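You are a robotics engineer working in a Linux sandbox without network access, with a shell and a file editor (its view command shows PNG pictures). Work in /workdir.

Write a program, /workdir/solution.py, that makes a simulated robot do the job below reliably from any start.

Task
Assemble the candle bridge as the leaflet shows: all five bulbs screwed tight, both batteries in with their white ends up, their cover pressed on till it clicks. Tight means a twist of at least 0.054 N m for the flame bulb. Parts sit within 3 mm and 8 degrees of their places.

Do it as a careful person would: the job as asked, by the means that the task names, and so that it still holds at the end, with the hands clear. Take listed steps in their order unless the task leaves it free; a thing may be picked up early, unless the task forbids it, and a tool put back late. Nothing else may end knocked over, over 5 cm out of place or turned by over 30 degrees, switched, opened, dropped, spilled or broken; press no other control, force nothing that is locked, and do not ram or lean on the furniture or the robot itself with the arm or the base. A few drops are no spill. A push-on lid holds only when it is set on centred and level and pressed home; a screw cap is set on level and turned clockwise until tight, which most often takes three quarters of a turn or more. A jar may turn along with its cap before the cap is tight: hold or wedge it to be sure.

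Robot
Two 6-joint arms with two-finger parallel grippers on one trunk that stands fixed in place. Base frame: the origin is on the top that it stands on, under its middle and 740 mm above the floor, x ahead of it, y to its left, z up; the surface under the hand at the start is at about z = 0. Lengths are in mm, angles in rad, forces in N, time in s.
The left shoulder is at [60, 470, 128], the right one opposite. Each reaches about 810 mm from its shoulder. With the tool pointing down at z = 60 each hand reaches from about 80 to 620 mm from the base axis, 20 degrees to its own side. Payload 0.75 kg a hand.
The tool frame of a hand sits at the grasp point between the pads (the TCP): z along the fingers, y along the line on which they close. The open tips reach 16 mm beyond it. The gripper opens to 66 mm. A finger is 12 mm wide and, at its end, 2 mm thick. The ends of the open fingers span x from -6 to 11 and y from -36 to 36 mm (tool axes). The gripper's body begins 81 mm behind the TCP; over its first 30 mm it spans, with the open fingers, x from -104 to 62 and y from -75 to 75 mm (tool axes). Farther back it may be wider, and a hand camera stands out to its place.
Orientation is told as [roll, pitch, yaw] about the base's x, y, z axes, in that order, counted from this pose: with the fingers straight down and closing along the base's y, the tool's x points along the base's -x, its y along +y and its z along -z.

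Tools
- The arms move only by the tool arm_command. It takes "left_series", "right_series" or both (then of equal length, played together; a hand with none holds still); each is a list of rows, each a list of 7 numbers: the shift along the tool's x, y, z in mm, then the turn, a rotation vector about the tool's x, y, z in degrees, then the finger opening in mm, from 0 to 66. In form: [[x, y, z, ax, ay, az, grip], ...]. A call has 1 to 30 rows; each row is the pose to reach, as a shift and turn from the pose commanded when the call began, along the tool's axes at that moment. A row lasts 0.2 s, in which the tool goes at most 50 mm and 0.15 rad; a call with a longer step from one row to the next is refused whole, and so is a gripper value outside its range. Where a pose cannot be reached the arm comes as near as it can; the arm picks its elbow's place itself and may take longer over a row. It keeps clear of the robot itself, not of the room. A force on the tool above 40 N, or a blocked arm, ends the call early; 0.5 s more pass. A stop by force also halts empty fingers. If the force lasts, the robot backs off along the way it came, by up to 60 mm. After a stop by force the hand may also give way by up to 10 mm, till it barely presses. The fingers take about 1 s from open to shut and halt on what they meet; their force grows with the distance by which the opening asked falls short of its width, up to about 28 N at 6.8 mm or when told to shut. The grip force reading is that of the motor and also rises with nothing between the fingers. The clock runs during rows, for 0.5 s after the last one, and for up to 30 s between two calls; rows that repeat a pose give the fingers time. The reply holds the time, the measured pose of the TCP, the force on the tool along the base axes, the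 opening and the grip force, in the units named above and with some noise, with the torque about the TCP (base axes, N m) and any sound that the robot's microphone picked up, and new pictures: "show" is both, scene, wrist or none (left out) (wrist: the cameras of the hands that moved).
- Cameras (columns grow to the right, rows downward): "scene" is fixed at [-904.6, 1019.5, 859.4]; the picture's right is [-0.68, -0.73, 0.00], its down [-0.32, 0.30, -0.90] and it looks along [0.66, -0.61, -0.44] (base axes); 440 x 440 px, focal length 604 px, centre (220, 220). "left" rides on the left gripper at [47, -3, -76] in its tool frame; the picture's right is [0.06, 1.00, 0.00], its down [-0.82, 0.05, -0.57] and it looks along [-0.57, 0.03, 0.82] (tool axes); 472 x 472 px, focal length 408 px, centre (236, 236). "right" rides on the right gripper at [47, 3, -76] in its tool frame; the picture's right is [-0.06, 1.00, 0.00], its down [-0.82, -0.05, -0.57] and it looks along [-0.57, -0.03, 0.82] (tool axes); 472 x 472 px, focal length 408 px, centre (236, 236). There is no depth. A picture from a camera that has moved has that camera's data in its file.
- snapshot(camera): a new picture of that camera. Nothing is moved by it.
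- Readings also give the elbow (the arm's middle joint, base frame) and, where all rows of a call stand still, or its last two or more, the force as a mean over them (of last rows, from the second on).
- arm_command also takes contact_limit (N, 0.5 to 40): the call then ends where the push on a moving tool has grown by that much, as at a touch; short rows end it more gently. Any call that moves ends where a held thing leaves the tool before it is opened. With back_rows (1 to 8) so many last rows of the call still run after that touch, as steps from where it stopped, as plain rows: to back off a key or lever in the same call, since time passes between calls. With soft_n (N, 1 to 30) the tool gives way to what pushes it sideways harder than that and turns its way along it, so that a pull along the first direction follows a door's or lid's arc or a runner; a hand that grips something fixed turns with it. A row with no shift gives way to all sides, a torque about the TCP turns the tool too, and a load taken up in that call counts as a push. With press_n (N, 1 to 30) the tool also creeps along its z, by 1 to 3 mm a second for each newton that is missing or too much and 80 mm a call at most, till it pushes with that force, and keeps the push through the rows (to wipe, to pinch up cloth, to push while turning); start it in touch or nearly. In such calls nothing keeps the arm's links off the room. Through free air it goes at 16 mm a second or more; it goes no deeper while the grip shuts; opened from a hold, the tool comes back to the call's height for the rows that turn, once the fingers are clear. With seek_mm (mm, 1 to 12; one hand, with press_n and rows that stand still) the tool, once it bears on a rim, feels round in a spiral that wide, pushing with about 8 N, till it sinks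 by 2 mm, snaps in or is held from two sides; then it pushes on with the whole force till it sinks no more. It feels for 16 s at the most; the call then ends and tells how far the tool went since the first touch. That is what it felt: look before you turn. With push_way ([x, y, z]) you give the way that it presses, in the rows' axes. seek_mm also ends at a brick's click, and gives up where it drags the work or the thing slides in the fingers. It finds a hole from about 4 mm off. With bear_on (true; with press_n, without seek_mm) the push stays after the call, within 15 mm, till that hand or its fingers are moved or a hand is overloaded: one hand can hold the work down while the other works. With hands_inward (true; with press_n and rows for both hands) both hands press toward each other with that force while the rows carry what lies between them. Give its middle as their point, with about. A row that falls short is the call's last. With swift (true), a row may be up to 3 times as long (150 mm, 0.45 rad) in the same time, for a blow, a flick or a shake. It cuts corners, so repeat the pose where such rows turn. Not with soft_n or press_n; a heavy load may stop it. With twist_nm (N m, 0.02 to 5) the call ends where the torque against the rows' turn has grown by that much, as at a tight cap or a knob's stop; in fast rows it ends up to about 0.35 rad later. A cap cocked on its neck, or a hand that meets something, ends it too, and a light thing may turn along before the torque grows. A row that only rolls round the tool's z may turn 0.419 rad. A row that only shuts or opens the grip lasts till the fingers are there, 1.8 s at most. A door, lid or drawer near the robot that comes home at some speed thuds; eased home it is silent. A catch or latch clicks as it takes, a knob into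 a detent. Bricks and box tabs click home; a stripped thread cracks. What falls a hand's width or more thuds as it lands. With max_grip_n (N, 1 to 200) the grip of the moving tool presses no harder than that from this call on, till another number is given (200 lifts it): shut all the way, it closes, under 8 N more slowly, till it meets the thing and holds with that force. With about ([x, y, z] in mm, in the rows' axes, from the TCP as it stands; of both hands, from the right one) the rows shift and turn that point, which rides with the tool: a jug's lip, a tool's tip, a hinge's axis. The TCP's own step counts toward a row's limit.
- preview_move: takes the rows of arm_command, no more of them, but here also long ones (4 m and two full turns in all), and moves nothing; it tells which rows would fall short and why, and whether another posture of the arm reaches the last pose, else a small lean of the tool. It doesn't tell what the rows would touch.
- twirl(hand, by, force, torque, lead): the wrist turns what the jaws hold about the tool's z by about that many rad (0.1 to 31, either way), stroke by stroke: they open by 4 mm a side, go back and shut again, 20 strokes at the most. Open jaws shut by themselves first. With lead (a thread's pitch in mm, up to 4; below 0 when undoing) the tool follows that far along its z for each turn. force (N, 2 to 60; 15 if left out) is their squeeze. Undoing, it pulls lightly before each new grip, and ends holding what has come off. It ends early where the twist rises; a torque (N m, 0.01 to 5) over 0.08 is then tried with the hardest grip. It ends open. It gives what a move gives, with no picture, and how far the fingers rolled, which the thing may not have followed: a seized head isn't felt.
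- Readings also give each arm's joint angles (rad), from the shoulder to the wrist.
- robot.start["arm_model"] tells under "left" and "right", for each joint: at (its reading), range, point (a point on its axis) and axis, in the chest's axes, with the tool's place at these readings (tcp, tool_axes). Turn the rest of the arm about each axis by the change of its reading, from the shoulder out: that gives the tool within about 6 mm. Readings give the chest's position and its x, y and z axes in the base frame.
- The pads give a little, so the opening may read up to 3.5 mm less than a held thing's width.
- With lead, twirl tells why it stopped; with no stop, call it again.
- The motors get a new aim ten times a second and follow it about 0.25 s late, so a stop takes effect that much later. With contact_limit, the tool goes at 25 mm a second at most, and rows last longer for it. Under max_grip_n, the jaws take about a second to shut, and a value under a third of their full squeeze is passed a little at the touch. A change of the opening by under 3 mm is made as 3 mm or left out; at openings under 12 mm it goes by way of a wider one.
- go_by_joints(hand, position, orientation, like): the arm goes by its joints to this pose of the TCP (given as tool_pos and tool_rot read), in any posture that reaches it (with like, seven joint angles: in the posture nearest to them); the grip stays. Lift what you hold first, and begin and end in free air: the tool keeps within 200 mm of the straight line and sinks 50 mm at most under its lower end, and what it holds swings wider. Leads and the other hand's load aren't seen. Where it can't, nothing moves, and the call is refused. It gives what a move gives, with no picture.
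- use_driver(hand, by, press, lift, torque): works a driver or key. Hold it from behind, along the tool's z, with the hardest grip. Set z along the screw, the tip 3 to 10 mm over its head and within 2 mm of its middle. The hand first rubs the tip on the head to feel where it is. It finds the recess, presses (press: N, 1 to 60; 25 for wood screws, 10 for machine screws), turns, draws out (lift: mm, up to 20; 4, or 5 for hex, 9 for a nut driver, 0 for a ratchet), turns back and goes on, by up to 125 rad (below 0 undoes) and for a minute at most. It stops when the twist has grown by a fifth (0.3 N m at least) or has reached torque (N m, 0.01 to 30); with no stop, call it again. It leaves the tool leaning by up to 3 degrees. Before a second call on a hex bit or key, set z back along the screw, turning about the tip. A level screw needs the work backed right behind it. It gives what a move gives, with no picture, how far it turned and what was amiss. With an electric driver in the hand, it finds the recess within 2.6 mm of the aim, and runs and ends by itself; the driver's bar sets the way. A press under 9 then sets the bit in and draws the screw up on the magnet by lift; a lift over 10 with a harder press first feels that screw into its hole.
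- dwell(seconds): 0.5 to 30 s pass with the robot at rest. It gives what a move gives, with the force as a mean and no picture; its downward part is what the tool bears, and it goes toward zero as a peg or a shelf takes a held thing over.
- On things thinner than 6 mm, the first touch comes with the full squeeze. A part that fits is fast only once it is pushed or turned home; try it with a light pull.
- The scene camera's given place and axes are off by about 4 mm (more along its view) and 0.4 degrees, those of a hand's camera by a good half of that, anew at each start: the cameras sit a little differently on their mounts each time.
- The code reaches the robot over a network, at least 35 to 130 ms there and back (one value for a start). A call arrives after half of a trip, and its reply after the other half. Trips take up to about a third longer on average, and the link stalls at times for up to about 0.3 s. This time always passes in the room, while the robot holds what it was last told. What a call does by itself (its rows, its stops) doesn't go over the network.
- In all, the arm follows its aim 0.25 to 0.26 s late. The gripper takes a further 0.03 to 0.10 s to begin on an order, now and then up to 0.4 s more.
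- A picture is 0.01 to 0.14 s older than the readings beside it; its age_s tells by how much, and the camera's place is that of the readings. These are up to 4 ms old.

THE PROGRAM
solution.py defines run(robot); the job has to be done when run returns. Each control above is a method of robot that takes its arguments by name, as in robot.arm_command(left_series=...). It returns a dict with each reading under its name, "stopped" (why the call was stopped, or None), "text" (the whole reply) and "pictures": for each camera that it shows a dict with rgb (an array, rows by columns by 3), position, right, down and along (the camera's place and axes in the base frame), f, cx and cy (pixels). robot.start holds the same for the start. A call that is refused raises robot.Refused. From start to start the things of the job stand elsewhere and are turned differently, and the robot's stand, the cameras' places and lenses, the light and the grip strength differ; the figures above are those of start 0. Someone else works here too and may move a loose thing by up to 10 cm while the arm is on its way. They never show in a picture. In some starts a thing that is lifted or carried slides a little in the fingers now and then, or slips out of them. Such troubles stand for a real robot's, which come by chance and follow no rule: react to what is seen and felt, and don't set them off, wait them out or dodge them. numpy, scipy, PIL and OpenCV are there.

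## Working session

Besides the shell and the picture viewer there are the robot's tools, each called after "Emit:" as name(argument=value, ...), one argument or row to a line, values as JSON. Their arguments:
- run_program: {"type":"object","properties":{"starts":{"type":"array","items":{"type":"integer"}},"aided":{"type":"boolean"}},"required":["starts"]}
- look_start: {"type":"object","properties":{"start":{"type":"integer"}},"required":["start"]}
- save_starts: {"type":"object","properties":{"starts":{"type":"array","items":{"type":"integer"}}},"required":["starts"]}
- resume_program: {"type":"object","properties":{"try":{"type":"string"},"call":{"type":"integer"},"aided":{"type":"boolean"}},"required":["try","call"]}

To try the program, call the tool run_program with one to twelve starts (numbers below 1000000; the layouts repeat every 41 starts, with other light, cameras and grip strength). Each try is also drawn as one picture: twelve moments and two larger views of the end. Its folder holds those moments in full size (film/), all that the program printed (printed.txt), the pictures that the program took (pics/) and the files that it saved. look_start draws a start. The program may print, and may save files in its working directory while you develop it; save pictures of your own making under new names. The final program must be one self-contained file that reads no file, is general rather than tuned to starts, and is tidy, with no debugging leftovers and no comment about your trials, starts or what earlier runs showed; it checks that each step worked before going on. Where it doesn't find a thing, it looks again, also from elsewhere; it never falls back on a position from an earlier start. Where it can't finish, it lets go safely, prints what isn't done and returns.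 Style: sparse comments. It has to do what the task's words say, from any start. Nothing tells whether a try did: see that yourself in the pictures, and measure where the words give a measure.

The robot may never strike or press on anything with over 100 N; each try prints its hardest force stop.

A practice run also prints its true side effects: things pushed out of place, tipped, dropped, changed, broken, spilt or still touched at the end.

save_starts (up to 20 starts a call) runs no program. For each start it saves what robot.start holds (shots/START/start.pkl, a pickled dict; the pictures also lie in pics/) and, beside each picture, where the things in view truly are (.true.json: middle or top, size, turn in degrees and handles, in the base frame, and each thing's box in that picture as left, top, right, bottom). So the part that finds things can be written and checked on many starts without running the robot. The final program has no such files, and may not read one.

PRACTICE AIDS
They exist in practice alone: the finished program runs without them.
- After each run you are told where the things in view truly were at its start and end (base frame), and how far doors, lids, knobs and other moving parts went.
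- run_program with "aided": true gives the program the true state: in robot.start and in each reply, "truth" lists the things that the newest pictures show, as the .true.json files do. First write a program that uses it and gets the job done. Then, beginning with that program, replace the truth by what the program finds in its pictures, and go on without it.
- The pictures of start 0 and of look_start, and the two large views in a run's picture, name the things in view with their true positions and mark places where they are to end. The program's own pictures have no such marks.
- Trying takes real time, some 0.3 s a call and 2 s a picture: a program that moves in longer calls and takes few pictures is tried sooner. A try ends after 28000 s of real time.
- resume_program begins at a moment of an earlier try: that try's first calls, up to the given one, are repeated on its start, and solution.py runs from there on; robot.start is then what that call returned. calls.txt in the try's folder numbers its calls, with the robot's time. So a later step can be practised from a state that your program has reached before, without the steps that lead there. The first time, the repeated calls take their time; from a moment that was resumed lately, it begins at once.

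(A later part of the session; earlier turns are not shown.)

Emit:
run_program(
  starts=[1],
  aided=true,
)

```text
start 1: the program ran to its end; ended at 70 s after 27 calls; force stops 0; side effects: none; picture: runs/010_start1/film.png
truly, at the start (base frame, mm): candle bridge middle [236.0, -32.0, 64.0], turned -169.0 degrees; candle collar middle [131.0, 213.0, 15.0], turned -112.0 degrees; candle sleeve middle [408.0, 229.0, 32.0], turned 107.0 degrees; candle sleeve middle [280.0, 471.0, 11.0], turned 179.0 degrees; candle collar middle [187.0, 399.0, 15.0], turned -54.0 degrees; candle sleeve middle [318.0, 337.0, 32.0], turned 115.0 degrees; candle collar middle [323.0, 226.0, 15.0], turned -153.0 degrees; candle sleeve middle [268.0, 279.0, 32.0], turned -121.0 degrees; candle collar middle [436.0, 369.0, 13.0], turned 153.0 degrees; candle sleeve middle [413.0, 272.0, 32.0], turned -102.0 degrees; battery middle [386.0, -232.0, 33.0], turned 59.0 degrees; battery middle [440.0, -386.0, 25.0], turned -87.0 degrees; flame bulb middle [190.0, -425.0, 34.0], turned -57.0 degrees; flame bulb middle [113.0, -214.0, 26.0], turned -148.0 degrees; flame bulb middle [313.0, -235.0, 34.0], turned -30.0 degrees; flame bulb middle [258.0, -353.0, 34.0], turned -172.0 degrees
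truly, at the end (base frame, mm): candle bridge middle [236.0, -32.0, 64.0], turned -169.0 degrees; candle collar middle [131.0, 213.0, 15.0], turned -112.0 degrees; candle sleeve middle [408.0, 229.0, 32.0], turned 107.0 degrees; candle collar middle [142.0, 291.0, 15.0], turned -69.0 degrees; candle sleeve middle [280.0, 471.0, 11.0], turned 179.0 degrees; candle collar middle [187.0, 399.0, 15.0], turned -54.0 degrees; candle sleeve middle [318.0, 337.0, 32.0], turned 115.0 degrees; candle collar middle [323.0, 226.0, 15.0], turned -153.0 degrees; candle sleeve middle [268.0, 279.0, 32.0], turned -121.0 degrees; candle collar middle [436.0, 369.0, 13.0], turned 153.0 degrees; candle sleeve middle [413.0, 272.0, 32.0], turned -102.0 degrees; battery middle [386.0, -232.0, 33.0], turned 59.0 degrees; battery middle [440.0, -386.0, 25.0], turned -87.0 degrees; flame bulb middle [190.0, -425.0, 34.0], turned -57.0 degrees; flame bulb middle [113.0, -214.0, 26.0], turned -148.0 degrees; flame bulb middle [313.0, -235.0, 34.0], turned -30.0 degrees
right err [ 1.53  3.23  1.03 -0.18  0.04 -0.17] None 2.2
left err [1.24 0.9  0.84 0.03 0.04 0.23] None 5.3
left err [-0.9  -1.19 -5.23  0.54  0.42 -0.18] None 8.9
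left err [-1.73  0.02  1.29 -0.39 -0.32  0.05] None 11.3
left err [ 2.01  0.34 -0.56  0.09  0.05 -0.18] None 13.5
left err [-0.55 -0.47 -0.46 -0.06 -0.1   0.01] None 16.0
left err [0.91 0.28 1.26 0.11 0.15 0.26] None 17.8
left err [-0.99 -0.4  -2.62  0.35 -0.05 -0.1 ] None 20.0
left err [-0.07 -0.09  1.56 -0.32 -0.32 -0.05] None 23.4
left err [ 0.97  0.18 -0.97 -0.16 -0.11 -0.25] None 25.6
left err [ 2.25  0.76  2.15  0.05 -0.19  0.24] None 27.7
left err [-3.45 -0.25 -3.83  0.53  0.99  0.17] None 29.7
left err [ 0.79  0.65  2.68 -0.67 -0.25 -0.07] None 32.1
left err [-0.97 -3.52 -1.1   0.29  0.3  -0.3 ] None 35.4
right err [-1.73 -2.1  -1.55 -0.02  0.17 -0.18] None 38.2
right err [-0.05 -2.31 -2.92 -0.4  -0.01  0.39] None 41.6
right err [ 0.23  1.12  2.44  0.21  0.03 -0.03] None 43.7
right err [-0.02 -0.99 -1.45  0.08 -0.28 -0.31] None 45.9
right err [-0.52 -0.07  0.2   0.18  0.23  0.06] None 48.3
right err [-0.24  1.52 -0.78 -0.02  0.14  0.23] None 50.2
right err [ 0.76 -0.23 -0.84 -0.13 -0.06  0.02] None 53.1
right err [ 0.05  0.69  0.66  0.05 -0.25  0.26] None 57.9
right err [-0.51 -0.7   2.4  -0.18 -0.07 -0.29] None 60.0
right err [-1.91 -0.99  1.98  0.26 -0.12  0.28] None 62.4
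right err [ 1.66 -0.02 -6.47 -0.19  0.38 -0.3 ] None 64.6
right err [ 0.34  0.81  4.6   0.43 -0.34 -0.23] None 67.0
right err [-1.77  2.13 -3.03 -0.47  0.3   0.4 ] None 69.8
```

Emit:
run_program(
  starts=[2,3,5,8,13,14,19,26,31,37],
  aided=true,
)

```text
start 2: the program ran to its end; ended at 74 s after 27 calls; force stops 0; side effects: none; picture: runs/011_start2/film.png
truly, at the start (base frame, mm): candle bridge middle [220.0, -83.0, 64.0], turned -151.0 degrees; candle collar middle [172.0, 148.0, 12.0], turned -1.0 degrees; candle sleeve middle [258.0, 348.0, 32.0], turned -68.0 degrees; candle collar middle [243.0, 214.0, 15.0], turned -170.0 degrees; candle sleeve middle [286.0, 421.0, 11.0], turned 0.0 degrees; candle collar middle [250.0, 137.0, 15.0], turned -90.0 degrees; candle sleeve middle [381.0, 247.0, 32.0], turned -80.0 degrees; candle collar middle [331.0, 112.0, 12.0], turned 9.0 degrees; candle sleeve middle [457.0, 319.0, 32.0], turned -11.0 degrees; candle collar middle [396.0, 385.0, 13.0], turned 122.0 degrees; candle sleeve middle [462.0, 214.0, 32.0], turned 164.0 degrees; battery middle [437.0, -425.0, 33.0], turned -163.0 degrees; battery middle [352.0, -376.0, 33.0], turned 43.0 degrees; flame bulb middle [203.0, -332.0, 34.0], turned -78.0 degrees; flame bulb middle [218.0, -403.0, 34.0], turned 126.0 degrees; flame bulb middle [533.0, -385.0, 9.0], turned -94.0 degrees
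truly, at the end (base frame, mm): candle bridge middle [220.0, -83.0, 64.0], turned -151.0 degrees; candle collar middle [172.0, 148.0, 12.0], turned -1.0 degrees; candle sleeve middle [258.0, 348.0, 32.0], turned -68.0 degrees; candle collar middle [243.0, 214.0, 15.0], turned -170.0 degrees; candle sleeve middle [286.0, 421.0, 11.0], turned 0.0 degrees; candle collar middle [250.0, 137.0, 15.0], turned -90.0 degrees; candle sleeve middle [381.0, 247.0, 32.0], turned -80.0 degrees; candle collar middle [331.0, 112.0, 12.0], turned 9.0 degrees; candle sleeve middle [457.0, 319.0, 32.0], turned -11.0 degrees; candle collar middle [396.0, 385.0, 13.0], turned 122.0 degrees; candle sleeve middle [462.0, 214.0, 32.0], turned 164.0 degrees; battery middle [437.0, -425.0, 33.0], turned -163.0 degrees; battery middle [352.0, -376.0, 33.0], turned 43.0 degrees; flame bulb middle [203.0, -332.0, 34.0], turned -78.0 degrees; flame bulb middle [218.0, -403.0, 34.0], turned 126.0 degrees; flame bulb middle [533.0, -385.0, 9.0], turned -94.0 degrees
right err [ 0.41  0.98 -1.21 -0.19  0.24 -0.1 ] None 2.0
left err [ 1.   -0.96 -1.83 -0.12 -0.   -0.02] None 5.3
left err [-0.5   0.63 -1.44  0.55  0.04 -0.06] None 9.0
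left err [-0.76  0.07 -3.46  0.27  0.39  0.02] None 11.5
left err [ 0.36 -0.06  2.32 -0.18 -0.15 -0.21] None 13.8
left err [ 0.1  -0.39 -0.22 -0.22 -0.18  0.15] None 15.7
left err [ 0.36  0.28  0.46  0.08 -0.11  0.07] None 19.2
left err [-0.6  -0.1   0.28 -0.02 -0.01  0.09] None 21.2
left err [ 1.11 -0.61  0.21 -0.22 -0.03  0.11] None 24.5
left err [-0.28  0.11 -1.63  0.15  0.23 -0.39] None 26.8
left err [ 0.76  0.08  0.66 -0.17 -0.1   0.33] None 29.5
left err [-0.7   0.5  -0.95  0.27 -0.07  0.03] None 32.2
left err [ 0.81 -1.3   0.79 -0.23  0.19  0.11] None 34.7
left err [-0.52 -1.63 -0.32  0.09  0.12 -0.44] None 37.5
right err [-1.07 -0.77 -1.5   0.1  -0.06 -0.1 ] None 40.5
right err [ 1.3  -1.07  0.52 -0.45 -0.34  0.24] None 44.2
right err [-0.8   0.79 -0.25 -0.02  0.32  0.13] None 46.9
right err [-0.28 -0.21  0.07  0.21  0.02 -0.23] None 49.0
right err [ 0.18  0.74 -0.09  0.22 -0.01 -0.09] None 51.6
right err [-0.6   0.24  0.21  0.02  0.11  0.15] None 54.1
right err [-0.54  0.17 -0.64  0.06  0.16 -0.25] None 56.8
right err [ 1.33  0.58  1.58  0.14 -0.36  0.17] None 61.7
right err [ 1.28  0.15  1.18 -0.26 -0.12  0.11] None 63.9
right err [-1.06  0.09 -0.21  0.   -0.16 -0.02] None 66.4
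right err [-1.45 -0.81 -0.87  0.05  0.49 -0.04] None 68.7
right err [ 2.19  1.19  0.11  0.17 -0.34  0.05] None 71.0
right err [-1.73 -0.7  -0.44 -0.37  0.29  0.3 ] None 74.0

start 3: the program ran to its end; ended at 72 s after 27 calls; force stops 0; side effects: none; picture: runs/011_start3/film.png
truly, at the start (base frame, mm): candle bridge middle [314.0, -34.0, 64.0], turned -15.0 degrees; candle collar middle [179.0, 203.0, 7.0], turned -135.0 degrees; candle sleeve middle [490.0, 318.0, 32.0], turned -165.0 degrees; candle collar middle [129.0, 275.0, 7.0], turned -141.0 degrees; candle sleeve middle [352.0, 349.0, 32.0], turned 93.0 degrees; candle collar middle [294.0, 264.0, 15.0], turned 59.0 degrees; candle sleeve middle [409.0, 342.0, 32.0], turned -59.0 degrees; candle collar middle [424.0, 261.0, 15.0], turned -14.0 degrees; candle sleeve middle [517.0, 247.0, 32.0], turned 179.0 degrees; candle collar middle [476.0, 425.0, 15.0], turned 173.0 degrees; candle sleeve middle [322.0, 189.0, 32.0], turned 166.0 degrees; battery middle [443.0, -442.0, 33.0], turned -55.0 degrees; battery middle [499.0, -290.0, 33.0], turned 24.0 degrees; flame bulb middle [197.0, -230.0, 9.0], turned -104.0 degrees; flame bulb middle [275.0, -403.0, 34.0], turned 10.0 degrees; flame bulb middle [512.0, -390.0, 34.0], turned 100.0 degrees
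truly, at the end (base frame, mm): candle bridge middle [314.0, -34.0, 64.0], turned -15.0 degrees; candle collar middle [179.0, 203.0, 7.0], turned -135.0 degrees; candle sleeve middle [490.0, 318.0, 32.0], turned -165.0 degrees; candle collar middle [129.0, 275.0, 7.0], turned -141.0 degrees; candle sleeve middle [352.0, 349.0, 32.0], turned 93.0 degrees; candle collar middle [294.0, 264.0, 15.0], turned 59.0 degrees; candle sleeve middle [409.0, 342.0, 32.0], turned -59.0 degrees; candle collar middle [424.0, 261.0, 15.0], turned -14.0 degrees; candle sleeve middle [517.0, 247.0, 32.0], turned 179.0 degrees; candle collar middle [476.0, 425.0, 15.0], turned 173.0 degrees; candle sleeve middle [322.0, 189.0, 32.0], turned 166.0 degrees; battery middle [443.0, -442.0, 33.0], turned -55.0 degrees; battery middle [499.0, -290.0, 33.0], turned 24.0 degrees; flame bulb middle [197.0, -230.0, 9.0], turned -104.0 degrees; flame bulb middle [275.0, -403.0, 34.0], turned 10.0 degrees; flame bulb middle [512.0, -390.0, 34.0], turned 100.0 degrees
right err [-0.07  0.2   0.03 -0.08  0.04 -0.19] None 2.2
left err [-0.2  -0.13 -0.89  0.1   0.21  0.02] None 5.0
left err [-0.18 -0.99 -2.9   0.23  0.13 -0.03] None 8.8
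left err [ 0.94 -0.17  2.34 -0.24 -0.3  -0.07] None 11.2
left err [0.2  0.47 0.58 0.01 0.22 0.09] None 13.4
left err [ 0.17  0.41 -2.56  0.32 -0.2   0.01] None 15.9
left err [-0.35  0.32  0.98 -0.11  0.2  -0.16] None 18.4
left err [ 1.1   0.29 -2.86  0.33  0.    0.2 ] None 21.1
left err [-0.23 -0.99  2.83 -0.53 -0.24 -0.08] None 24.1
left err [-0.03 -0.54 -0.62 -0.02  0.12  0.05] None 26.3
left err [ 0.86  0.85  0.75 -0.13 -0.39  0.13] None 28.5
left err [-2.43  0.23 -1.97  0.66  0.83  0.09] None 30.7
left err [ 0.93  0.76 -0.21 -0.65 -0.22 -0.07] None 33.3
left err [-0.88 -0.16 -1.35  0.4   0.24 -0.41] None 36.7
right err [-0.65  0.38 -1.82 -0.23  0.25  0.04] None 39.7
right err [ 0.69 -1.54 -1.25 -0.14 -0.23  0.03] None 43.3
right err [-0.18  0.92  1.46  0.29  0.35 -0.03] None 45.7
right err [-0.14 -0.45  0.4  -0.1  -0.15 -0.15] None 48.1
right err [ 0.01  0.71 -0.1  -0.12 -0.15  0.09] None 50.5
right err [ 0.07  0.47 -1.37  0.18  0.06  0.  ] None 52.9
right err [ 0.3   0.35  1.96 -0.    0.1   0.27] None 55.1
right err [ 0.27 -0.81  0.47 -0.17 -0.27 -0.01] None 60.1
right err [ 0.02  0.44 -0.12  0.   -0.28  0.03] None 62.3
right err [-0.09  0.    1.65  0.36 -0.11  0.02] None 64.5
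right err [-0.28  0.23 -1.64 -0.55  0.62  0.05] None 67.2
right err [ 0.11  0.25  0.56  0.78 -0.1  -0.26] None 69.2
right err [-1.03 -0.15 -0.36 -0.69  0.34  0.26] None 72.2

start 5: the program ran to its end; ended at 74 s after 27 calls; force stops 0; side effects: none; picture: runs/011_start5/film.png
truly, at the start (base frame, mm): candle bridge middle [317.0, -45.0, 64.0], turned -88.0 degrees; candle collar middle [240.0, 196.0, 15.0], turned 84.0 degrees; candle sleeve middle [425.0, 412.0, 11.0], turned -179.0 degrees; candle sleeve middle [327.0, 143.0, 32.0], turned 73.0 degrees; candle collar middle [184.0, 279.0, 15.0], turned -121.0 degrees; candle sleeve middle [444.0, 198.0, 32.0], turned -160.0 degrees; candle collar middle [485.0, 279.0, 13.0], turned -41.0 degrees; candle sleeve middle [299.0, 375.0, 32.0], turned -19.0 degrees; candle collar middle [347.0, 206.0, 15.0], turned -26.0 degrees; candle sleeve middle [284.0, 264.0, 32.0], turned -25.0 degrees; battery middle [407.0, -272.0, 33.0], turned -95.0 degrees; battery middle [443.0, -307.0, 33.0], turned -36.0 degrees; flame bulb middle [181.0, -221.0, 26.0], turned -175.0 degrees; flame bulb middle [211.0, -449.0, 34.0], turned -43.0 degrees; flame bulb middle [170.0, -308.0, 17.0], turned -88.0 degrees; flame bulb middle [347.0, -277.0, 34.0], turned -61.0 degrees
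truly, at the end (base frame, mm): candle bridge middle [317.0, -45.0, 64.0], turned -88.0 degrees; candle collar middle [240.0, 196.0, 15.0], turned 84.0 degrees; candle sleeve middle [425.0, 412.0, 11.0], turned -179.0 degrees; candle collar middle [146.0, 185.0, 7.0], turned 53.0 degrees; candle sleeve middle [327.0, 143.0, 32.0], turned 73.0 degrees; candle collar middle [184.0, 279.0, 15.0], turned -121.0 degrees; candle sleeve middle [444.0, 198.0, 32.0], turned -160.0 degrees; candle collar middle [485.0, 279.0, 13.0], turned -41.0 degrees; candle sleeve middle [299.0, 375.0, 32.0], turned -19.0 degrees; candle collar middle [347.0, 206.0, 15.0], turned -26.0 degrees; candle sleeve middle [284.0, 264.0, 32.0], turned -25.0 degrees; battery middle [407.0, -272.0, 33.0], turned -95.0 degrees; battery middle [443.0, -307.0, 33.0], turned -36.0 degrees; flame bulb middle [181.0, -221.0, 26.0], turned -175.0 degrees; flame bulb middle [211.0, -449.0, 34.0], turned -43.0 degrees; flame bulb middle [170.0, -308.0, 17.0], turned -88.0 degrees
right err [-0.85 -0.2   0.92 -0.2   0.26 -0.18] None 2.0
left err [ 0.72 -0.48 -1.79  0.34  0.09  0.12] None 5.2
left err [-0.62 -1.2  -0.53  0.18  0.27 -0.01] None 8.8
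left err [-0.91  1.24 -2.63  0.22  0.31 -0.2 ] None 11.2
left err [ 1.5  -0.52  1.89 -0.55 -0.42 -0.18] None 13.2
left err [-0.14 -1.84 -1.04  0.11 -0.06  0.18] None 15.4
left err [-1.91  1.6   0.27 -0.08  0.01 -0.  ] None 17.6
left err [ 2.84  0.18  0.03  0.21 -0.08 -0.23] None 20.2
left err [-2.76  1.11 -0.9  -0.28 -0.11  0.24] None 23.6
left err [-0.09  0.41  1.09  0.15  0.44 -0.18] None 26.2
left err [ 0.61 -2.36  1.   -0.2  -0.52  0.14] None 28.4
left err [-0.33  1.18 -2.62  0.32  0.15  0.11] None 31.4
left err [-0.84 -0.59  0.04 -0.42  0.18 -0.13] None 33.6
left err [ 0.68  0.42 -1.1   0.37  0.   -0.15] None 37.2
right err [ 1.2   0.17 -3.92  0.01 -0.06  0.27] None 40.4
right err [-0.35 -1.55  0.8  -0.33 -0.3  -0.2 ] None 44.4
right err [ 0.02  1.38  0.48  0.11  0.37 -0.04] None 47.0
right err [-1.2   0.05 -0.36  0.22 -0.26  0.26] None 49.4
right err [-0.23 -0.22  2.36  0.1   0.12 -0.07] None 52.0
right err [-0.56  0.27  0.04  0.29  0.26 -0.02] None 54.0
right err [ 1.77 -0.15 -0.3  -0.44 -0.38 -0.21] None 56.4
right err [-1.07 -1.45  1.32  0.31 -0.08  0.19] None 60.5
right err [ 1.4   0.55  0.29 -0.19  0.02 -0.16] None 62.9
right err [ 1.98 -1.74  0.69 -0.13 -0.36 -0.07] None 65.1
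right err [-1.96  2.85 -0.95  0.12  0.6   0.08] None 67.5
right err [-0.55 -2.1   1.74  0.35 -0.23  0.23] None 70.1
right err [-1.33 -0.03 -2.46 -0.48  0.35  0.22] None 73.7

start 8: the program ran to its end; ended at 71 s after 27 calls; force stops 0; side effects: none; picture: runs/011_start8/film.png
truly, at the start (base frame, mm): candle bridge middle [343.0, -16.0, 64.0], turned 10.0 degrees; candle collar middle [262.0, 197.0, 15.0], turned 111.0 degrees; candle sleeve middle [317.0, 176.0, 32.0], turned 161.0 degrees; candle collar middle [233.0, 353.0, 15.0], turned -54.0 degrees; candle sleeve middle [485.0, 340.0, 32.0], turned 92.0 degrees; candle collar middle [218.0, 282.0, 11.0], turned 73.0 degrees; candle sleeve middle [346.0, 412.0, 32.0], turned -94.0 degrees; candle collar middle [510.0, 245.0, 15.0], turned -91.0 degrees; candle sleeve middle [495.0, 463.0, 11.0], turned -176.0 degrees; candle collar middle [403.0, 310.0, 15.0], turned 115.0 degrees; candle sleeve middle [427.0, 396.0, 32.0], turned 28.0 degrees; battery middle [340.0, -354.0, 33.0], turned -32.0 degrees; battery middle [422.0, -390.0, 33.0], turned 70.0 degrees; flame bulb middle [234.0, -227.0, 34.0], turned 175.0 degrees; flame bulb middle [262.0, -323.0, 34.0], turned -40.0 degrees; flame bulb middle [212.0, -272.0, 26.0], turned -18.0 degrees
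truly, at the end (base frame, mm): candle bridge middle [343.0, -16.0, 64.0], turned 10.0 degrees; candle collar middle [262.0, 197.0, 15.0], turned 111.0 degrees; candle sleeve middle [317.0, 176.0, 32.0], turned 161.0 degrees; candle collar middle [233.0, 353.0, 15.0], turned -54.0 degrees; candle sleeve middle [485.0, 340.0, 32.0], turned 92.0 degrees; candle collar middle [218.0, 282.0, 11.0], turned 73.0 degrees; candle sleeve middle [346.0, 412.0, 32.0], turned -94.0 degrees; candle sleeve middle [495.0, 463.0, 11.0], turned -176.0 degrees; candle collar middle [403.0, 310.0, 15.0], turned 115.0 degrees; candle sleeve middle [427.0, 396.0, 32.0], turned 28.0 degrees; battery middle [340.0, -354.0, 33.0], turned -32.0 degrees; battery middle [422.0, -390.0, 33.0], turned 70.0 degrees; flame bulb middle [234.0, -227.0, 34.0], turned 175.0 degrees; flame bulb middle [262.0, -323.0, 34.0], turned -40.0 degrees; flame bulb middle [212.0, -272.0, 26.0], turned -18.0 degrees; flame bulb middle [489.0, -419.0, 34.0], turned 111.0 degrees
right err [ 0.23 -0.25 -1.68 -0.14  0.32 -0.12] None 2.4
left err [ 0.31 -0.27 -2.42  0.61  0.16 -0.  ] None 5.6
left err [ 0.48  1.27 -0.47 -0.01  0.07 -0.04] None 8.5
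left err [-0.03 -1.96  1.84 -0.34 -0.28  0.  ] None 10.9
left err [ 0.67 -0.46  0.17  0.06  0.45  0.01] None 12.9
left err [-1.03  0.76 -1.08  0.06 -0.32 -0.06] None 15.4
left err [-0.4  -0.76  1.83 -0.13 -0.03 -0.13] None 18.0
left err [ 0.87  0.4  -1.8  -0.31 -0.06  0.29] None 20.4
left err [-0.74  2.08  3.33  0.57  0.01 -0.15] None 23.5
left err [-2.59  1.8   1.1   0.66  0.99  0.  ] None 25.7
left err [ 1.77 -0.6  -0.57  0.03 -0.55  0.11] None 28.0
left err [-2.91  1.1   0.23  0.05  0.9   0.01] None 30.0
left err [ 1.45 -1.55 -0.2  -0.48 -0.41  0.06] None 32.2
left err [-0.49 -0.18 -2.79  0.39  0.4  -0.23] None 34.7
right err [-1.1   0.74 -0.87 -0.2   0.1  -0.05] None 37.5
right err [ 0.85 -1.18  0.95  0.   -0.06  0.32] None 40.9
right err [-1.59  0.71 -0.79  0.08  0.07 -0.14] None 43.4
right err [ 0.62 -0.75 -0.37 -0.04 -0.37 -0.27] None 45.8
right err [-0.05  1.83  1.43 -0.04  0.25  0.4 ] None 48.6
right err [ 0.72  1.16 -0.29  0.19  0.06 -0.21] None 50.6
right err [ 1.36 -1.11  0.29  0.13 -0.23 -0.04] None 53.2
right err [-0.26  0.01  1.34 -0.1  -0.26  0.3 ] None 58.1
right err [ 0.23  0.33  0.65 -0.22  0.04 -0.36] None 60.5
right err [-1.15  0.01  0.37  0.34  0.05 -0.01] None 62.9
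right err [-0.29 -1.64 -1.36 -0.36  0.26  0.2 ] None 65.5
right err [ 0.73  2.1  -0.17  0.53  0.08 -0.23] None 67.5
right err [-1.46 -0.51 -0.32 -0.28  0.12  0.2 ] None 70.8

start 13: the program ran to its end; ended at 70 s after 27 calls; force stops 0; side effects: none; picture: runs/011_start13/film.png
truly, at the start (base frame, mm): candle bridge middle [369.0, -20.0, 64.0], turned -86.0 degrees; candle collar middle [160.0, 202.0, 7.0], turned -78.0 degrees; candle sleeve middle [317.0, 184.0, 32.0], turned 52.0 degrees; candle sleeve middle [323.0, 314.0, 32.0], turned 89.0 degrees; candle collar middle [141.0, 314.0, 7.0], turned 14.0 degrees; candle sleeve middle [503.0, 180.0, 32.0], turned -98.0 degrees; candle collar middle [398.0, 267.0, 15.0], turned 116.0 degrees; candle sleeve middle [409.0, 378.0, 32.0], turned -94.0 degrees; battery middle [562.0, -386.0, 7.0], turned 90.0 degrees; battery middle [483.0, -325.0, 33.0], turned 72.0 degrees; flame bulb middle [264.0, -379.0, 34.0], turned 8.0 degrees; flame bulb middle [214.0, -238.0, 26.0], turned 176.0 degrees; flame bulb middle [217.0, -358.0, 26.0], turned -21.0 degrees; flame bulb middle [404.0, -260.0, 34.0], turned -15.0 degrees; flame bulb middle [526.0, -328.0, 34.0], turned 153.0 degrees; battery cover middle [358.0, -436.0, 22.0], turned 42.0 degrees
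truly, at the end (base frame, mm): candle bridge middle [369.0, -20.0, 64.0], turned -86.0 degrees; candle collar middle [160.0, 202.0, 7.0], turned -78.0 degrees; candle sleeve middle [317.0, 184.0, 32.0], turned 52.0 degrees; candle collar middle [282.0, 412.0, 15.0], turned 58.0 degrees; candle sleeve middle [323.0, 314.0, 32.0], turned 89.0 degrees; candle collar middle [141.0, 314.0, 7.0], turned 14.0 degrees; candle sleeve middle [503.0, 180.0, 32.0], turned -98.0 degrees; candle collar middle [398.0, 267.0, 15.0], turned 116.0 degrees; candle sleeve middle [409.0, 378.0, 32.0], turned -94.0 degrees; battery middle [562.0, -386.0, 7.0], turned 90.0 degrees; battery middle [483.0, -325.0, 33.0], turned 72.0 degrees; flame bulb middle [264.0, -379.0, 34.0], turned 8.0 degrees; flame bulb middle [214.0, -238.0, 26.0], turned 176.0 degrees; flame bulb middle [217.0, -358.0, 26.0], turned -21.0 degrees; flame bulb middle [404.0, -260.0, 34.0], turned -15.0 degrees; flame bulb middle [526.0, -328.0, 34.0], turned 153.0 degrees
right err [-1.31  1.45  0.45 -0.2   0.1   0.01] None 2.2
left err [ 0.38  0.71 -1.06  0.17  0.13  0.27] None 5.2
left err [ 0.03 -1.78 -3.06  0.02  0.29 -0.12] None 8.8
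left err [-1.01 -0.25 -0.07  0.19  0.04 -0.18] None 11.1
left err [ 0.07 -0.25  1.93 -0.24 -0.15 -0.22] None 13.3
left err [ 0.22 -0.94 -1.01  0.11 -0.2   0.06] None 15.9
left err [-0.45  1.22 -1.33  0.13  0.24 -0.08] None 18.1
left err [ 0.89 -0.22  0.79 -0.1   0.36  0.18] None 20.1
left err [ 1.23 -0.71  3.17 -0.11 -0.92  0.12] None 23.2
left err [-0.51 -0.12  1.72 -0.1   0.09  0.09] None 25.4
left err [-0.76  1.45 -0.91  0.13  0.02 -0.14] None 27.8
left err [-0.24  0.41 -0.94 -0.03  0.48  0.32] None 30.0
left err [ 0.37  0.05  0.61 -0.38 -0.29 -0.1 ] None 32.2
left err [-0.66  0.59 -0.77  0.7   0.32 -0.29] None 35.0
right err [ 1.33 -1.25 -3.51 -0.44  0.08 -0.08] None 38.0
right err [ 0.92  0.03  1.07  0.06 -0.11  0.09] None 41.7
right err [ 0.33 -0.13 -0.11  0.1   0.23 -0.01] None 44.1
right err [-0.54  0.67  1.23  0.06 -0.21 -0.1 ] None 46.3
right err [ 0.03 -1.23  1.04  0.14  0.08 -0.19] None 48.9
right err [ 0.32  0.73 -2.15 -0.32 -0.11  0.04] None 50.9
right err [ 0.24  0.16 -1.04 -0.17  0.16  0.22] None 53.4
right err [ 0.1   0.57  2.48  0.27 -0.52  0.2 ] None 58.4
right err [-0.85 -1.93  0.39  0.09 -0.   -0.27] None 60.6
right err [ 0.54  2.2   1.23  0.1  -0.11 -0.13] None 62.9
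right err [-3.19 -0.34 -3.62 -0.26  0.83 -0.  ] None 65.3
right err [ 2.31  0.3   1.1   0.42 -0.35  0.28] None 67.7
right err [-1.35 -1.19 -1.79 -0.56  0.22  0.11] None 70.3

start 14: the program ran to its end; ended at 71 s after 27 calls; force stops 0; side effects: none; picture: runs/011_start14/film.png
truly, at the start (base frame, mm): candle bridge middle [302.0, 24.0, 64.0], turned -19.0 degrees; candle collar middle [228.0, 291.0, 15.0], turned 127.0 degrees; candle sleeve middle [304.0, 406.0, 32.0], turned 59.0 degrees; candle collar middle [103.0, 262.0, 7.0], turned -97.0 degrees; candle sleeve middle [300.0, 334.0, 32.0], turned -168.0 degrees; candle collar middle [188.0, 443.0, 15.0], turned -38.0 degrees; candle sleeve middle [441.0, 276.0, 32.0], turned 1.0 degrees; candle collar middle [320.0, 265.0, 15.0], turned -90.0 degrees; candle sleeve middle [513.0, 415.0, 11.0], turned -88.0 degrees; candle collar middle [321.0, 466.0, 15.0], turned 104.0 degrees; candle sleeve middle [349.0, 322.0, 32.0], turned 157.0 degrees; battery middle [323.0, -349.0, 33.0], turned -48.0 degrees; battery middle [434.0, -98.0, 7.0], turned -180.0 degrees; flame bulb middle [194.0, -157.0, 34.0], turned 23.0 degrees; flame bulb middle [241.0, -140.0, 34.0], turned 90.0 degrees; flame bulb middle [450.0, -252.0, 34.0], turned 120.0 degrees
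truly, at the end (base frame, mm): candle bridge middle [302.0, 24.0, 64.0], turned -19.0 degrees; candle collar middle [228.0, 291.0, 15.0], turned 127.0 degrees; candle sleeve middle [304.0, 406.0, 32.0], turned 59.0 degrees; candle collar middle [103.0, 262.0, 7.0], turned -97.0 degrees; candle sleeve middle [300.0, 334.0, 32.0], turned -168.0 degrees; candle collar middle [188.0, 443.0, 15.0], turned -38.0 degrees; candle sleeve middle [441.0, 276.0, 32.0], turned 1.0 degrees; candle collar middle [320.0, 265.0, 15.0], turned -90.0 degrees; candle sleeve middle [513.0, 415.0, 11.0], turned -88.0 degrees; candle collar middle [321.0, 466.0, 15.0], turned 104.0 degrees; candle sleeve middle [349.0, 322.0, 32.0], turned 157.0 degrees; battery middle [323.0, -349.0, 33.0], turned -48.0 degrees; battery middle [434.0, -98.0, 7.0], turned -180.0 degrees; flame bulb middle [194.0, -157.0, 34.0], turned 23.0 degrees; flame bulb middle [241.0, -140.0, 34.0], turned 90.0 degrees; flame bulb middle [450.0, -252.0, 34.0], turned 120.0 degrees
right err [ 0.37  0.86 -1.73  0.02  0.1  -0.2 ] None 2.6
left err [ 1.14 -0.48 -3.81  0.13  0.32  0.17] None 5.3
left err [-1.31 -0.61 -0.88  0.13  0.13 -0.18] None 9.3
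left err [ 0.69  1.    2.57 -0.    0.09 -0.18] None 11.5
left err [-1.51 -0.48  1.04  0.07 -0.36 -0.11] None 14.4
left err [ 1.19 -0.25 -0.8   0.08  0.09  0.27] None 16.4
left err [ 0.37 -1.17  0.76 -0.05  0.02 -0.43] None 19.0
left err [ 1.51  1.52 -1.51 -0.08 -0.25  0.18] None 21.8
left err [-4.36 -0.56 -0.75 -0.09 -0.01  0.46] None 25.3
left err [ 3.81 -0.01 -0.62  0.15  0.22 -0.14] None 27.7
left err [-0.99  0.93 -0.4  -0.13  0.05 -0.28] None 30.1
left err [ 3.02 -0.65  1.46  0.03  0.42  0.25] None 32.2
left err [-1.45 -0.22 -0.1  -0.41 -0.21 -0.32] None 34.4
left err [-1.58  3.19 -1.34  0.38  0.22  0.18] None 37.6
right err [-1.52 -0.65 -2.04 -0.31  0.1   0.1 ] None 40.3
right err [-0.28  1.65  0.73 -0.07  0.14  0.15] None 43.7
right err [ 0.35 -0.32  0.61  0.18 -0.24  0.06] None 45.7
right err [ 0.69 -0.99  2.29 -0.12 -0.09 -0.24] None 48.2
right err [-0.29  1.53 -2.1  -0.2   0.05 -0.12] None 50.4
right err [ 0.97 -2.48 -0.59 -0.07  0.04  0.03] None 52.4
right err [-1.08  1.01 -0.58  0.21  0.07  0.09] None 54.8
right err [ 0.13  0.6   2.85  0.24 -0.34  0.12] None 58.5
right err [ 0.06 -1.01 -0.07 -0.23  0.02 -0.21] None 61.3
right err [ 0.35 -1.59  1.66 -0.06 -0.21  0.24] None 63.5
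right err [-1.94  0.35 -3.41  0.02  0.41 -0.35] None 65.6
right err [ 1.15  0.56  2.86  0.43 -0.17  0.38] None 67.8
right err [ 0.51 -2.33 -4.04 -0.61  0.4   0.12] None 70.6

start 19: the program ran to its end; ended at 70 s after 27 calls; force stops 0; side effects: none; picture: runs/011_start19/film.png
truly, at the start (base frame, mm): candle bridge middle [361.0, -43.0, 64.0], turned 24.0 degrees; candle collar middle [262.0, 200.0, 15.0], turned 20.0 degrees; candle sleeve middle [379.0, 231.0, 32.0], turned 1.0 degrees; candle collar middle [292.0, 324.0, 15.0], turned 132.0 degrees; candle sleeve middle [507.0, 309.0, 32.0], turned 67.0 degrees; candle sleeve middle [501.0, 195.0, 32.0], turned 79.0 degrees; candle collar middle [369.0, 304.0, 15.0], turned -17.0 degrees; candle sleeve middle [329.0, 209.0, 32.0], turned -9.0 degrees; candle collar middle [463.0, 435.0, 13.0], turned -76.0 degrees; candle sleeve middle [398.0, 457.0, 11.0], turned -178.0 degrees; battery middle [512.0, -351.0, 33.0], turned -75.0 degrees; battery middle [317.0, -470.0, 7.0], turned 0.0 degrees; flame bulb middle [288.0, -392.0, 34.0], turned -4.0 degrees; flame bulb middle [218.0, -239.0, 26.0], turned -31.0 degrees; flame bulb middle [264.0, -198.0, 34.0], turned 45.0 degrees; flame bulb middle [349.0, -361.0, 34.0], turned 110.0 degrees
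truly, at the end (base frame, mm): candle bridge middle [361.0, -43.0, 64.0], turned 24.0 degrees; candle collar middle [262.0, 200.0, 15.0], turned 20.0 degrees; candle sleeve middle [379.0, 231.0, 32.0], turned 1.0 degrees; candle collar middle [292.0, 324.0, 15.0], turned 132.0 degrees; candle sleeve middle [507.0, 309.0, 32.0], turned 67.0 degrees; candle collar middle [236.0, 417.0, 15.0], turned 89.0 degrees; candle collar middle [369.0, 304.0, 15.0], turned -17.0 degrees; candle sleeve middle [329.0, 209.0, 32.0], turned -9.0 degrees; candle collar middle [463.0, 435.0, 13.0], turned -76.0 degrees; candle sleeve middle [398.0, 457.0, 11.0], turned -178.0 degrees; battery middle [512.0, -351.0, 33.0], turned -75.0 degrees; battery middle [317.0, -470.0, 7.0], turned 0.0 degrees; flame bulb middle [288.0, -392.0, 34.0], turned -4.0 degrees; flame bulb middle [218.0, -239.0, 26.0], turned -31.0 degrees; flame bulb middle [264.0, -198.0, 34.0], turned 45.0 degrees; flame bulb middle [349.0, -361.0, 34.0], turned 110.0 degrees
right err [-0.39  1.1   0.38 -0.3   0.3  -0.1 ] None 2.0
left err [ 0.62  0.   -1.74  0.36  0.32  0.22] None 5.0
left err [-1.27 -0.85 -1.26  0.26  0.11 -0.17] None 7.8
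left err [-0.15 -0.11 -0.04 -0.04  0.03 -0.3 ] None 9.2
left err [ 1.53 -1.01  0.12 -0.22 -0.04  0.15] None 12.0
left err [-0.94  0.57  0.25 -0.19  0.02 -0.  ] None 13.4
left err [-0.66  0.05 -0.52  0.16  0.06 -0.02] None 16.2
left err [ 1.24 -0.32  0.4   0.14 -0.2   0.07] None 19.2
left err [-0.34  0.37  0.76 -0.37 -0.17 -0.01] None 22.7
left err [ 0.59 -0.72 -1.04  0.08 -0.36 -0.06] None 24.7
left err [-1.24 -0.1   2.48  0.15  0.44 -0.04] None 27.3
left err [ 0.06  0.4  -0.05 -0.17  0.33  0.29] None 29.5
left err [ 1.32  0.24  0.57 -0.01 -0.25 -0.23] None 31.9
left err [-1.68  0.91 -2.27  0.38  0.17 -0.19] None 34.5
right err [-0.48 -1.84 -1.62  0.07 -0.11 -0.07] None 37.5
right err [ 0.59  1.23 -0.06 -0.17 -0.11  0.03] None 41.3
right err [-0.25 -0.77 -3.53 -0.6   0.24  0.  ] None 43.9
right err [ 0.28  1.28  2.31  0.62  0.04 -0.04] None 46.0
right err [ 0.49  0.18  0.56 -0.2  -0.1  -0.05] None 48.0
right err [ 0.32 -0.21  0.21  0.5   0.    0.33] None 50.4
right err [-1.33  0.15 -1.61 -0.53 -0.05 -0.26] None 53.2
right err [ 1.86 -0.57  1.11  0.25 -0.26  0.22] None 58.0
right err [ 0.12  0.01  0.19  0.05  0.03 -0.2 ] None 60.2
right err [-0.6   0.41  0.36  0.08  0.1   0.29] None 62.4
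right err [-0.09 -1.51  0.34 -0.01  0.22 -0.13] None 64.8
right err [ 0.64  0.42  0.03  0.21 -0.17  0.23] None 67.3
right err [-0.43 -0.94 -1.28 -0.28 -0.09 -0.46] None 70.2

start 26: the program ran to its end; ended at 73 s after 28 calls; force stops 0; side effects: none; picture: runs/011_start26/film.png
truly, at the start (base frame, mm): candle bridge middle [345.0, 2.0, 64.0], turned -6.0 degrees; candle collar middle [284.0, 429.0, 15.0], turned -146.0 degrees; candle sleeve middle [540.0, 457.0, 11.0], turned -29.0 degrees; candle sleeve middle [458.0, 183.0, 32.0], turned 160.0 degrees; candle collar middle [280.0, 237.0, 15.0], turned -78.0 degrees; candle sleeve middle [331.0, 237.0, 32.0], turned -117.0 degrees; candle collar middle [381.0, 178.0, 15.0], turned 27.0 degrees; candle sleeve middle [562.0, 343.0, 11.0], turned 89.0 degrees; candle collar middle [393.0, 387.0, 15.0], turned 165.0 degrees; candle sleeve middle [571.0, 267.0, 11.0], turned -90.0 degrees; battery middle [423.0, -150.0, 7.0], turned 0.0 degrees; battery middle [413.0, -336.0, 33.0], turned -162.0 degrees; flame bulb middle [238.0, -287.0, 34.0], turned -20.0 degrees; flame bulb middle [167.0, -234.0, 9.0], turned -88.0 degrees; flame bulb middle [502.0, -352.0, 34.0], turned 51.0 degrees; flame bulb middle [486.0, -196.0, 34.0], turned 57.0 degrees
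truly, at the end (base frame, mm): candle bridge middle [345.0, 2.0, 64.0], turned -6.0 degrees; candle collar middle [284.0, 429.0, 15.0], turned -146.0 degrees; candle sleeve middle [540.0, 457.0, 11.0], turned -29.0 degrees; candle collar middle [186.0, 197.0, 7.0], turned -72.0 degrees; candle sleeve middle [458.0, 183.0, 32.0], turned 160.0 degrees; candle collar middle [280.0, 237.0, 15.0], turned -78.0 degrees; candle sleeve middle [331.0, 237.0, 32.0], turned -117.0 degrees; candle collar middle [381.0, 178.0, 15.0], turned 27.0 degrees; candle sleeve middle [562.0, 343.0, 11.0], turned 89.0 degrees; candle collar middle [393.0, 387.0, 15.0], turned 165.0 degrees; candle sleeve middle [571.0, 267.0, 11.0], turned -90.0 degrees; battery middle [413.0, -336.0, 33.0], turned -162.0 degrees; flame bulb middle [167.0, -234.0, 9.0], turned -88.0 degrees; flame bulb middle [250.0, -329.0, 34.0], turned -125.0 degrees; flame bulb middle [502.0, -352.0, 34.0], turned 51.0 degrees; flame bulb middle [486.0, -196.0, 34.0], turned 57.0 degrees
right err [-0.85 -0.29  0.18  0.1   0.05  0.04] None 1.8
left err [-0.17  1.03 -1.68  0.31  0.11  0.13] None 4.7
left err [ 1.05 -2.25 -0.09  0.09  0.16  0.05] None 8.7
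left err [ 0.24  1.47  0.16  0.22 -0.54 -0.3 ] None 11.7
left err [ 1.41 -2.59 -0.46 -0.36  0.3   0.17] None 13.8
left err [-1.22  1.88  2.43  0.    0.19  0.03] None 16.2
left err [-0.2  -1.15 -2.27 -0.13 -0.08 -0.22] None 18.6
left err [-0.61  1.07 -0.51  0.15 -0.04 -0.  ] None 21.1
left err [ 0.26  0.01  2.37  0.03 -0.12  0.08] None 24.7
left err [-1.77 -0.1  -0.99  0.13 -0.21 -0.24] None 27.5
left err [-0.32 -3.83  1.05 -0.43  0.07  0.48] None 29.9
left err [ 1.31  0.81 -2.78  0.51  0.24 -0.24] None 32.2
left err [-0.31  3.44  4.77 -0.2   0.01 -0.  ] None 34.6
left err [-1.52 -2.14 -3.04  0.08  0.07 -0.22] None 37.1
right err [ 1.29  1.38 -1.36 -0.07  0.11 -0.07] None 40.1
right err [ 0.97  1.33 -2.87  0.07 -0.15 -0.04] None 43.9
right err [-1.87 -1.78  2.08 -0.23  0.27 -0.12] None 46.2
right err [ 0.96 -0.85  0.06 -0.04 -0.03  0.05] None 48.0
right err [-0.37  0.49 -1.66  0.04  0.23 -0.06] None 50.6
right err [-0.36  0.79  0.73  0.15 -0.01  0.23] None 52.8
right err [ 1.32  1.59  0.02  0.09 -0.02 -0.08] None 55.3
right err [ 0.9  -0.71  1.8  -0.16 -0.46  0.09] None 61.1
right err [-1.33 -2.4   2.16 -0.1   0.05 -0.07] None 63.2
right err [ 0.42  1.39  0.07  0.09 -0.18 -0.03] None 65.2
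right err [-0.21 -1.18 -1.83 -0.29  0.46  0.21] None 67.8
right err [ 0.35  1.75  1.01  0.7  -0.22 -0.08] None 69.7
right err [-0.87  0.85 -2.42 -0.52  0.43  0.21] None 72.5

start 31: the program ran to its end; ended at 73 s after 27 calls; force stops 0; side effects: none; picture: runs/011_start31/film.png
truly, at the start (base frame, mm): candle bridge middle [255.0, 47.0, 64.0], turned -100.0 degrees; candle sleeve middle [570.0, 477.0, 11.0], turned -85.0 degrees; candle collar middle [270.0, 376.0, 15.0], turned 42.0 degrees; candle sleeve middle [407.0, 356.0, 32.0], turned -2.0 degrees; candle collar middle [223.0, 450.0, 12.0], turned 147.0 degrees; candle sleeve middle [397.0, 429.0, 32.0], turned -97.0 degrees; candle collar middle [370.0, 265.0, 15.0], turned -90.0 degrees; candle sleeve middle [328.0, 398.0, 32.0], turned -83.0 degrees; candle collar middle [332.0, 466.0, 15.0], turned -26.0 degrees; candle sleeve middle [498.0, 378.0, 32.0], turned -89.0 degrees; battery middle [500.0, -185.0, 33.0], turned 37.0 degrees; battery middle [442.0, -353.0, 33.0], turned 176.0 degrees; flame bulb middle [205.0, -206.0, 26.0], turned -24.0 degrees; flame bulb middle [267.0, -178.0, 34.0], turned -151.0 degrees; flame bulb middle [424.0, -145.0, 34.0], turned 30.0 degrees; flame bulb middle [513.0, -239.0, 34.0], turned 2.0 degrees
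truly, at the end (base frame, mm): candle bridge middle [255.0, 47.0, 64.0], turned -100.0 degrees; candle collar middle [135.0, 283.0, 7.0], turned -2.0 degrees; candle sleeve middle [570.0, 477.0, 11.0], turned -85.0 degrees; candle collar middle [270.0, 376.0, 15.0], turned 42.0 degrees; candle sleeve middle [407.0, 356.0, 32.0], turned -2.0 degrees; candle collar middle [223.0, 450.0, 12.0], turned 147.0 degrees; candle sleeve middle [397.0, 429.0, 32.0], turned -97.0 degrees; candle collar middle [370.0, 265.0, 15.0], turned -90.0 degrees; candle sleeve middle [328.0, 398.0, 32.0], turned -83.0 degrees; candle collar middle [332.0, 466.0, 15.0], turned -26.0 degrees; candle sleeve middle [498.0, 378.0, 32.0], turned -89.0 degrees; battery middle [500.0, -185.0, 33.0], turned 37.0 degrees; battery middle [442.0, -353.0, 33.0], turned 176.0 degrees; flame bulb middle [205.0, -206.0, 26.0], turned -24.0 degrees; flame bulb middle [267.0, -178.0, 34.0], turned -151.0 degrees; flame bulb middle [424.0, -145.0, 34.0], turned 30.0 degrees
right err [-0.36  0.12  0.28 -0.14 -0.07 -0.07] None 2.6
left err [ 0.94 -0.75 -2.55  0.08  0.22  0.15] None 5.6
left err [-0.89 -0.06  0.62 -0.02 -0.09  0.08] None 9.3
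left err [ 1.04 -0.91 -0.25  0.09  0.1  -0.13] None 11.4
left err [-1.59  0.67  0.54 -0.31  0.26 -0.3 ] None 14.1
left err [ 0.62  0.61 -0.59  0.57 -0.25  0.06] None 16.5
left err [ 0.96 -0.12 -0.42 -0.08  0.02  0.21] None 18.9
left err [-1.22 -0.33 -0.31  0.16  0.22 -0.28] None 21.2
left err [-0.06 -0.54  0.37 -0.39 -0.14  0.33] None 24.6
left err [ 0.03  1.62  0.42 -0.03 -0.07 -0.16] None 26.9
left err [ 1.53 -0.35  0.98 -0.18 -0.51  0.13] None 29.1
left err [-2.81 -0.07 -3.48  0.14  0.59 -0.11] None 31.6
left err [ 1.6   0.18  0.73 -0.09 -0.25  0.18] None 33.8
left err [-1.48 -1.35 -0.59  0.5   0.17 -0.6 ] None 36.9
right err [ 0.15  0.67 -3.21 -0.34  0.01 -0.09] None 40.1
right err [ 0.19 -2.35  0.2   0.03  0.01  0.12] None 43.5
right err [-0.27  0.94  1.05 -0.05 -0.08  0.03] None 46.0
right err [ 1.21  0.65 -0.31  0.16  0.11 -0.2 ] None 48.2
right err [-0.48 -0.81 -0.09 -0.25  0.06  0.07] None 50.9
right err [-0.64  0.92  0.24  0.08  0.22 -0.03] None 53.3
right err [-0.04 -0.71  3.21  0.21 -0.31  0.11] None 55.6
right err [ 0.37  1.14 -1.17 -0.03  0.11 -0.08] None 60.5
right err [-0.45 -0.66  0.37  0.01 -0.05  0.09] None 62.7
right err [ 1.11 -0.05 -0.34  0.09 -0.43  0.15] None 65.0
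right err [-0.52  0.23 -2.19 -0.26  0.62 -0.16] None 67.2
right err [-0.29  0.87  1.25  0.32 -0.33  0.14] None 69.3
right err [-0.94 -0.92 -1.93 -0.5   0.41  0.25] None 72.5

start 37: the program ran to its end; ended at 71 s after 27 calls; force stops 0; side effects: none; picture: runs/011_start37/film.png
truly, at the start (base frame, mm): candle bridge middle [352.0, -43.0, 64.0], turned 81.0 degrees; candle collar middle [217.0, 308.0, 15.0], turned -162.0 degrees; candle sleeve middle [377.0, 363.0, 32.0], turned 157.0 degrees; candle collar middle [245.0, 240.0, 15.0], turned -90.0 degrees; candle sleeve middle [470.0, 309.0, 32.0], turned 139.0 degrees; candle collar middle [169.0, 185.0, 11.0], turned -168.0 degrees; candle sleeve middle [267.0, 153.0, 32.0], turned 86.0 degrees; candle collar middle [458.0, 385.0, 13.0], turned -137.0 degrees; candle sleeve middle [258.0, 369.0, 32.0], turned -12.0 degrees; candle collar middle [319.0, 344.0, 15.0], turned 140.0 degrees; candle sleeve middle [453.0, 222.0, 32.0], turned -128.0 degrees; battery middle [447.0, -386.0, 33.0], turned 52.0 degrees; battery middle [340.0, -234.0, 33.0], turned -77.0 degrees; flame bulb middle [214.0, -263.0, 34.0], turned -113.0 degrees; flame bulb middle [230.0, -463.0, 34.0], turned -48.0 degrees; flame bulb middle [141.0, -364.0, 9.0], turned 74.0 degrees
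truly, at the end (base frame, mm): candle bridge middle [352.0, -43.0, 64.0], turned 81.0 degrees; candle collar middle [217.0, 308.0, 15.0], turned -162.0 degrees; candle sleeve middle [377.0, 363.0, 32.0], turned 157.0 degrees; candle collar middle [245.0, 240.0, 15.0], turned -90.0 degrees; candle sleeve middle [470.0, 309.0, 32.0], turned 139.0 degrees; candle collar middle [169.0, 185.0, 11.0], turned -168.0 degrees; candle sleeve middle [267.0, 153.0, 32.0], turned 86.0 degrees; candle collar middle [458.0, 385.0, 13.0], turned -137.0 degrees; candle sleeve middle [258.0, 369.0, 32.0], turned -12.0 degrees; candle collar middle [319.0, 344.0, 15.0], turned 140.0 degrees; candle sleeve middle [453.0, 222.0, 32.0], turned -128.0 degrees; battery middle [447.0, -386.0, 33.0], turned 52.0 degrees; battery middle [340.0, -234.0, 33.0], turned -77.0 degrees; flame bulb middle [214.0, -263.0, 34.0], turned -113.0 degrees; flame bulb middle [230.0, -463.0, 34.0], turned -48.0 degrees; flame bulb middle [141.0, -364.0, 9.0], turned 74.0 degrees
right err [ 0.75  0.16 -1.47 -0.02  0.38  0.03] None 2.2
left err [ 0.97 -0.28 -1.69  0.07  0.34  0.01] None 5.2
left err [ 0.44 -1.7  -0.91  0.12 -0.1   0.17] None 8.5
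left err [-0.81  1.22 -0.92  0.37 -0.03 -0.04] None 10.9
left err [ 1.32  1.53  2.15 -0.43  0.15 -0.24] None 13.3
left err [-0.07 -0.93 -1.8   0.31 -0.32 -0.01] None 15.7
left err [-0.57 -0.92 -0.31  0.08  0.19  0.18] None 17.3
left err [ 0.13  0.91  0.8   0.12  0.05 -0.13] None 20.6
left err [-1.86 -0.9  -0.74 -0.7  -0.27  0.02] None 24.3
left err [ 0.96 -0.74  1.11  0.18 -0.01 -0.02] None 26.1
left err [-1.14  0.34  2.54 -0.16  0.08  0.23] None 28.5
left err [-0.39  0.17 -2.64  0.34  0.41 -0.17] None 30.7
left err [ 1.74  0.17  0.12 -0.2   0.03  0.08] None 32.9
left err [-2.36 -0.63  0.47  0.31  0.1  -0.37] None 35.5
right err [-1.47  0.22 -1.06 -0.09 -0.16 -0.12] None 38.5
right err [ 0.17 -0.03  0.98  0.1  -0.05  0.21] None 42.2
right err [ 1.06  0.6  -0.98 -0.13  0.26 -0.09] None 44.2
right err [-0.76  1.16  1.75  0.05 -0.37 -0.43] None 47.0
right err [ 0.68 -0.16 -0.95  0.   -0.03  0.33] None 48.8
right err [-0.5  -0.92 -1.21 -0.37  0.35  0.09] None 51.8
right err [-0.59  0.35  2.47  0.31 -0.14 -0.04] None 54.0
right err [ 1.12  0.02 -1.03  0.11  0.05 -0.06] None 59.0
right err [-0.4  -0.02  1.42 -0.11 -0.19  0.2 ] None 61.0
right err [ 0.01  0.12 -0.16 -0.08 -0.11 -0.35] None 63.2
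right err [-0.86 -0.21 -1.08  0.16  0.41  0.33] None 65.8
right err [-0.47  0.34  0.99  0.42 -0.01 -0.16] None 68.2
right err [-1.17  0.5   0.6  -0.58  0.    0.31] None 71.2
```

```bash
ls /workdir/runs; du -sh /workdir/runs; df -h /workdir | tail -1
```

```text
002_start1
005_start0
006_start0
007_start0
008_start0
009_start0
010_start1
011_start13
011_start14
011_start19
011_start2
011_start26
011_start3
011_start31
011_start37
011_start5
011_start8
428M	/workdir/runs
/dev/vda        252G  1.9G   80G   3% /
```

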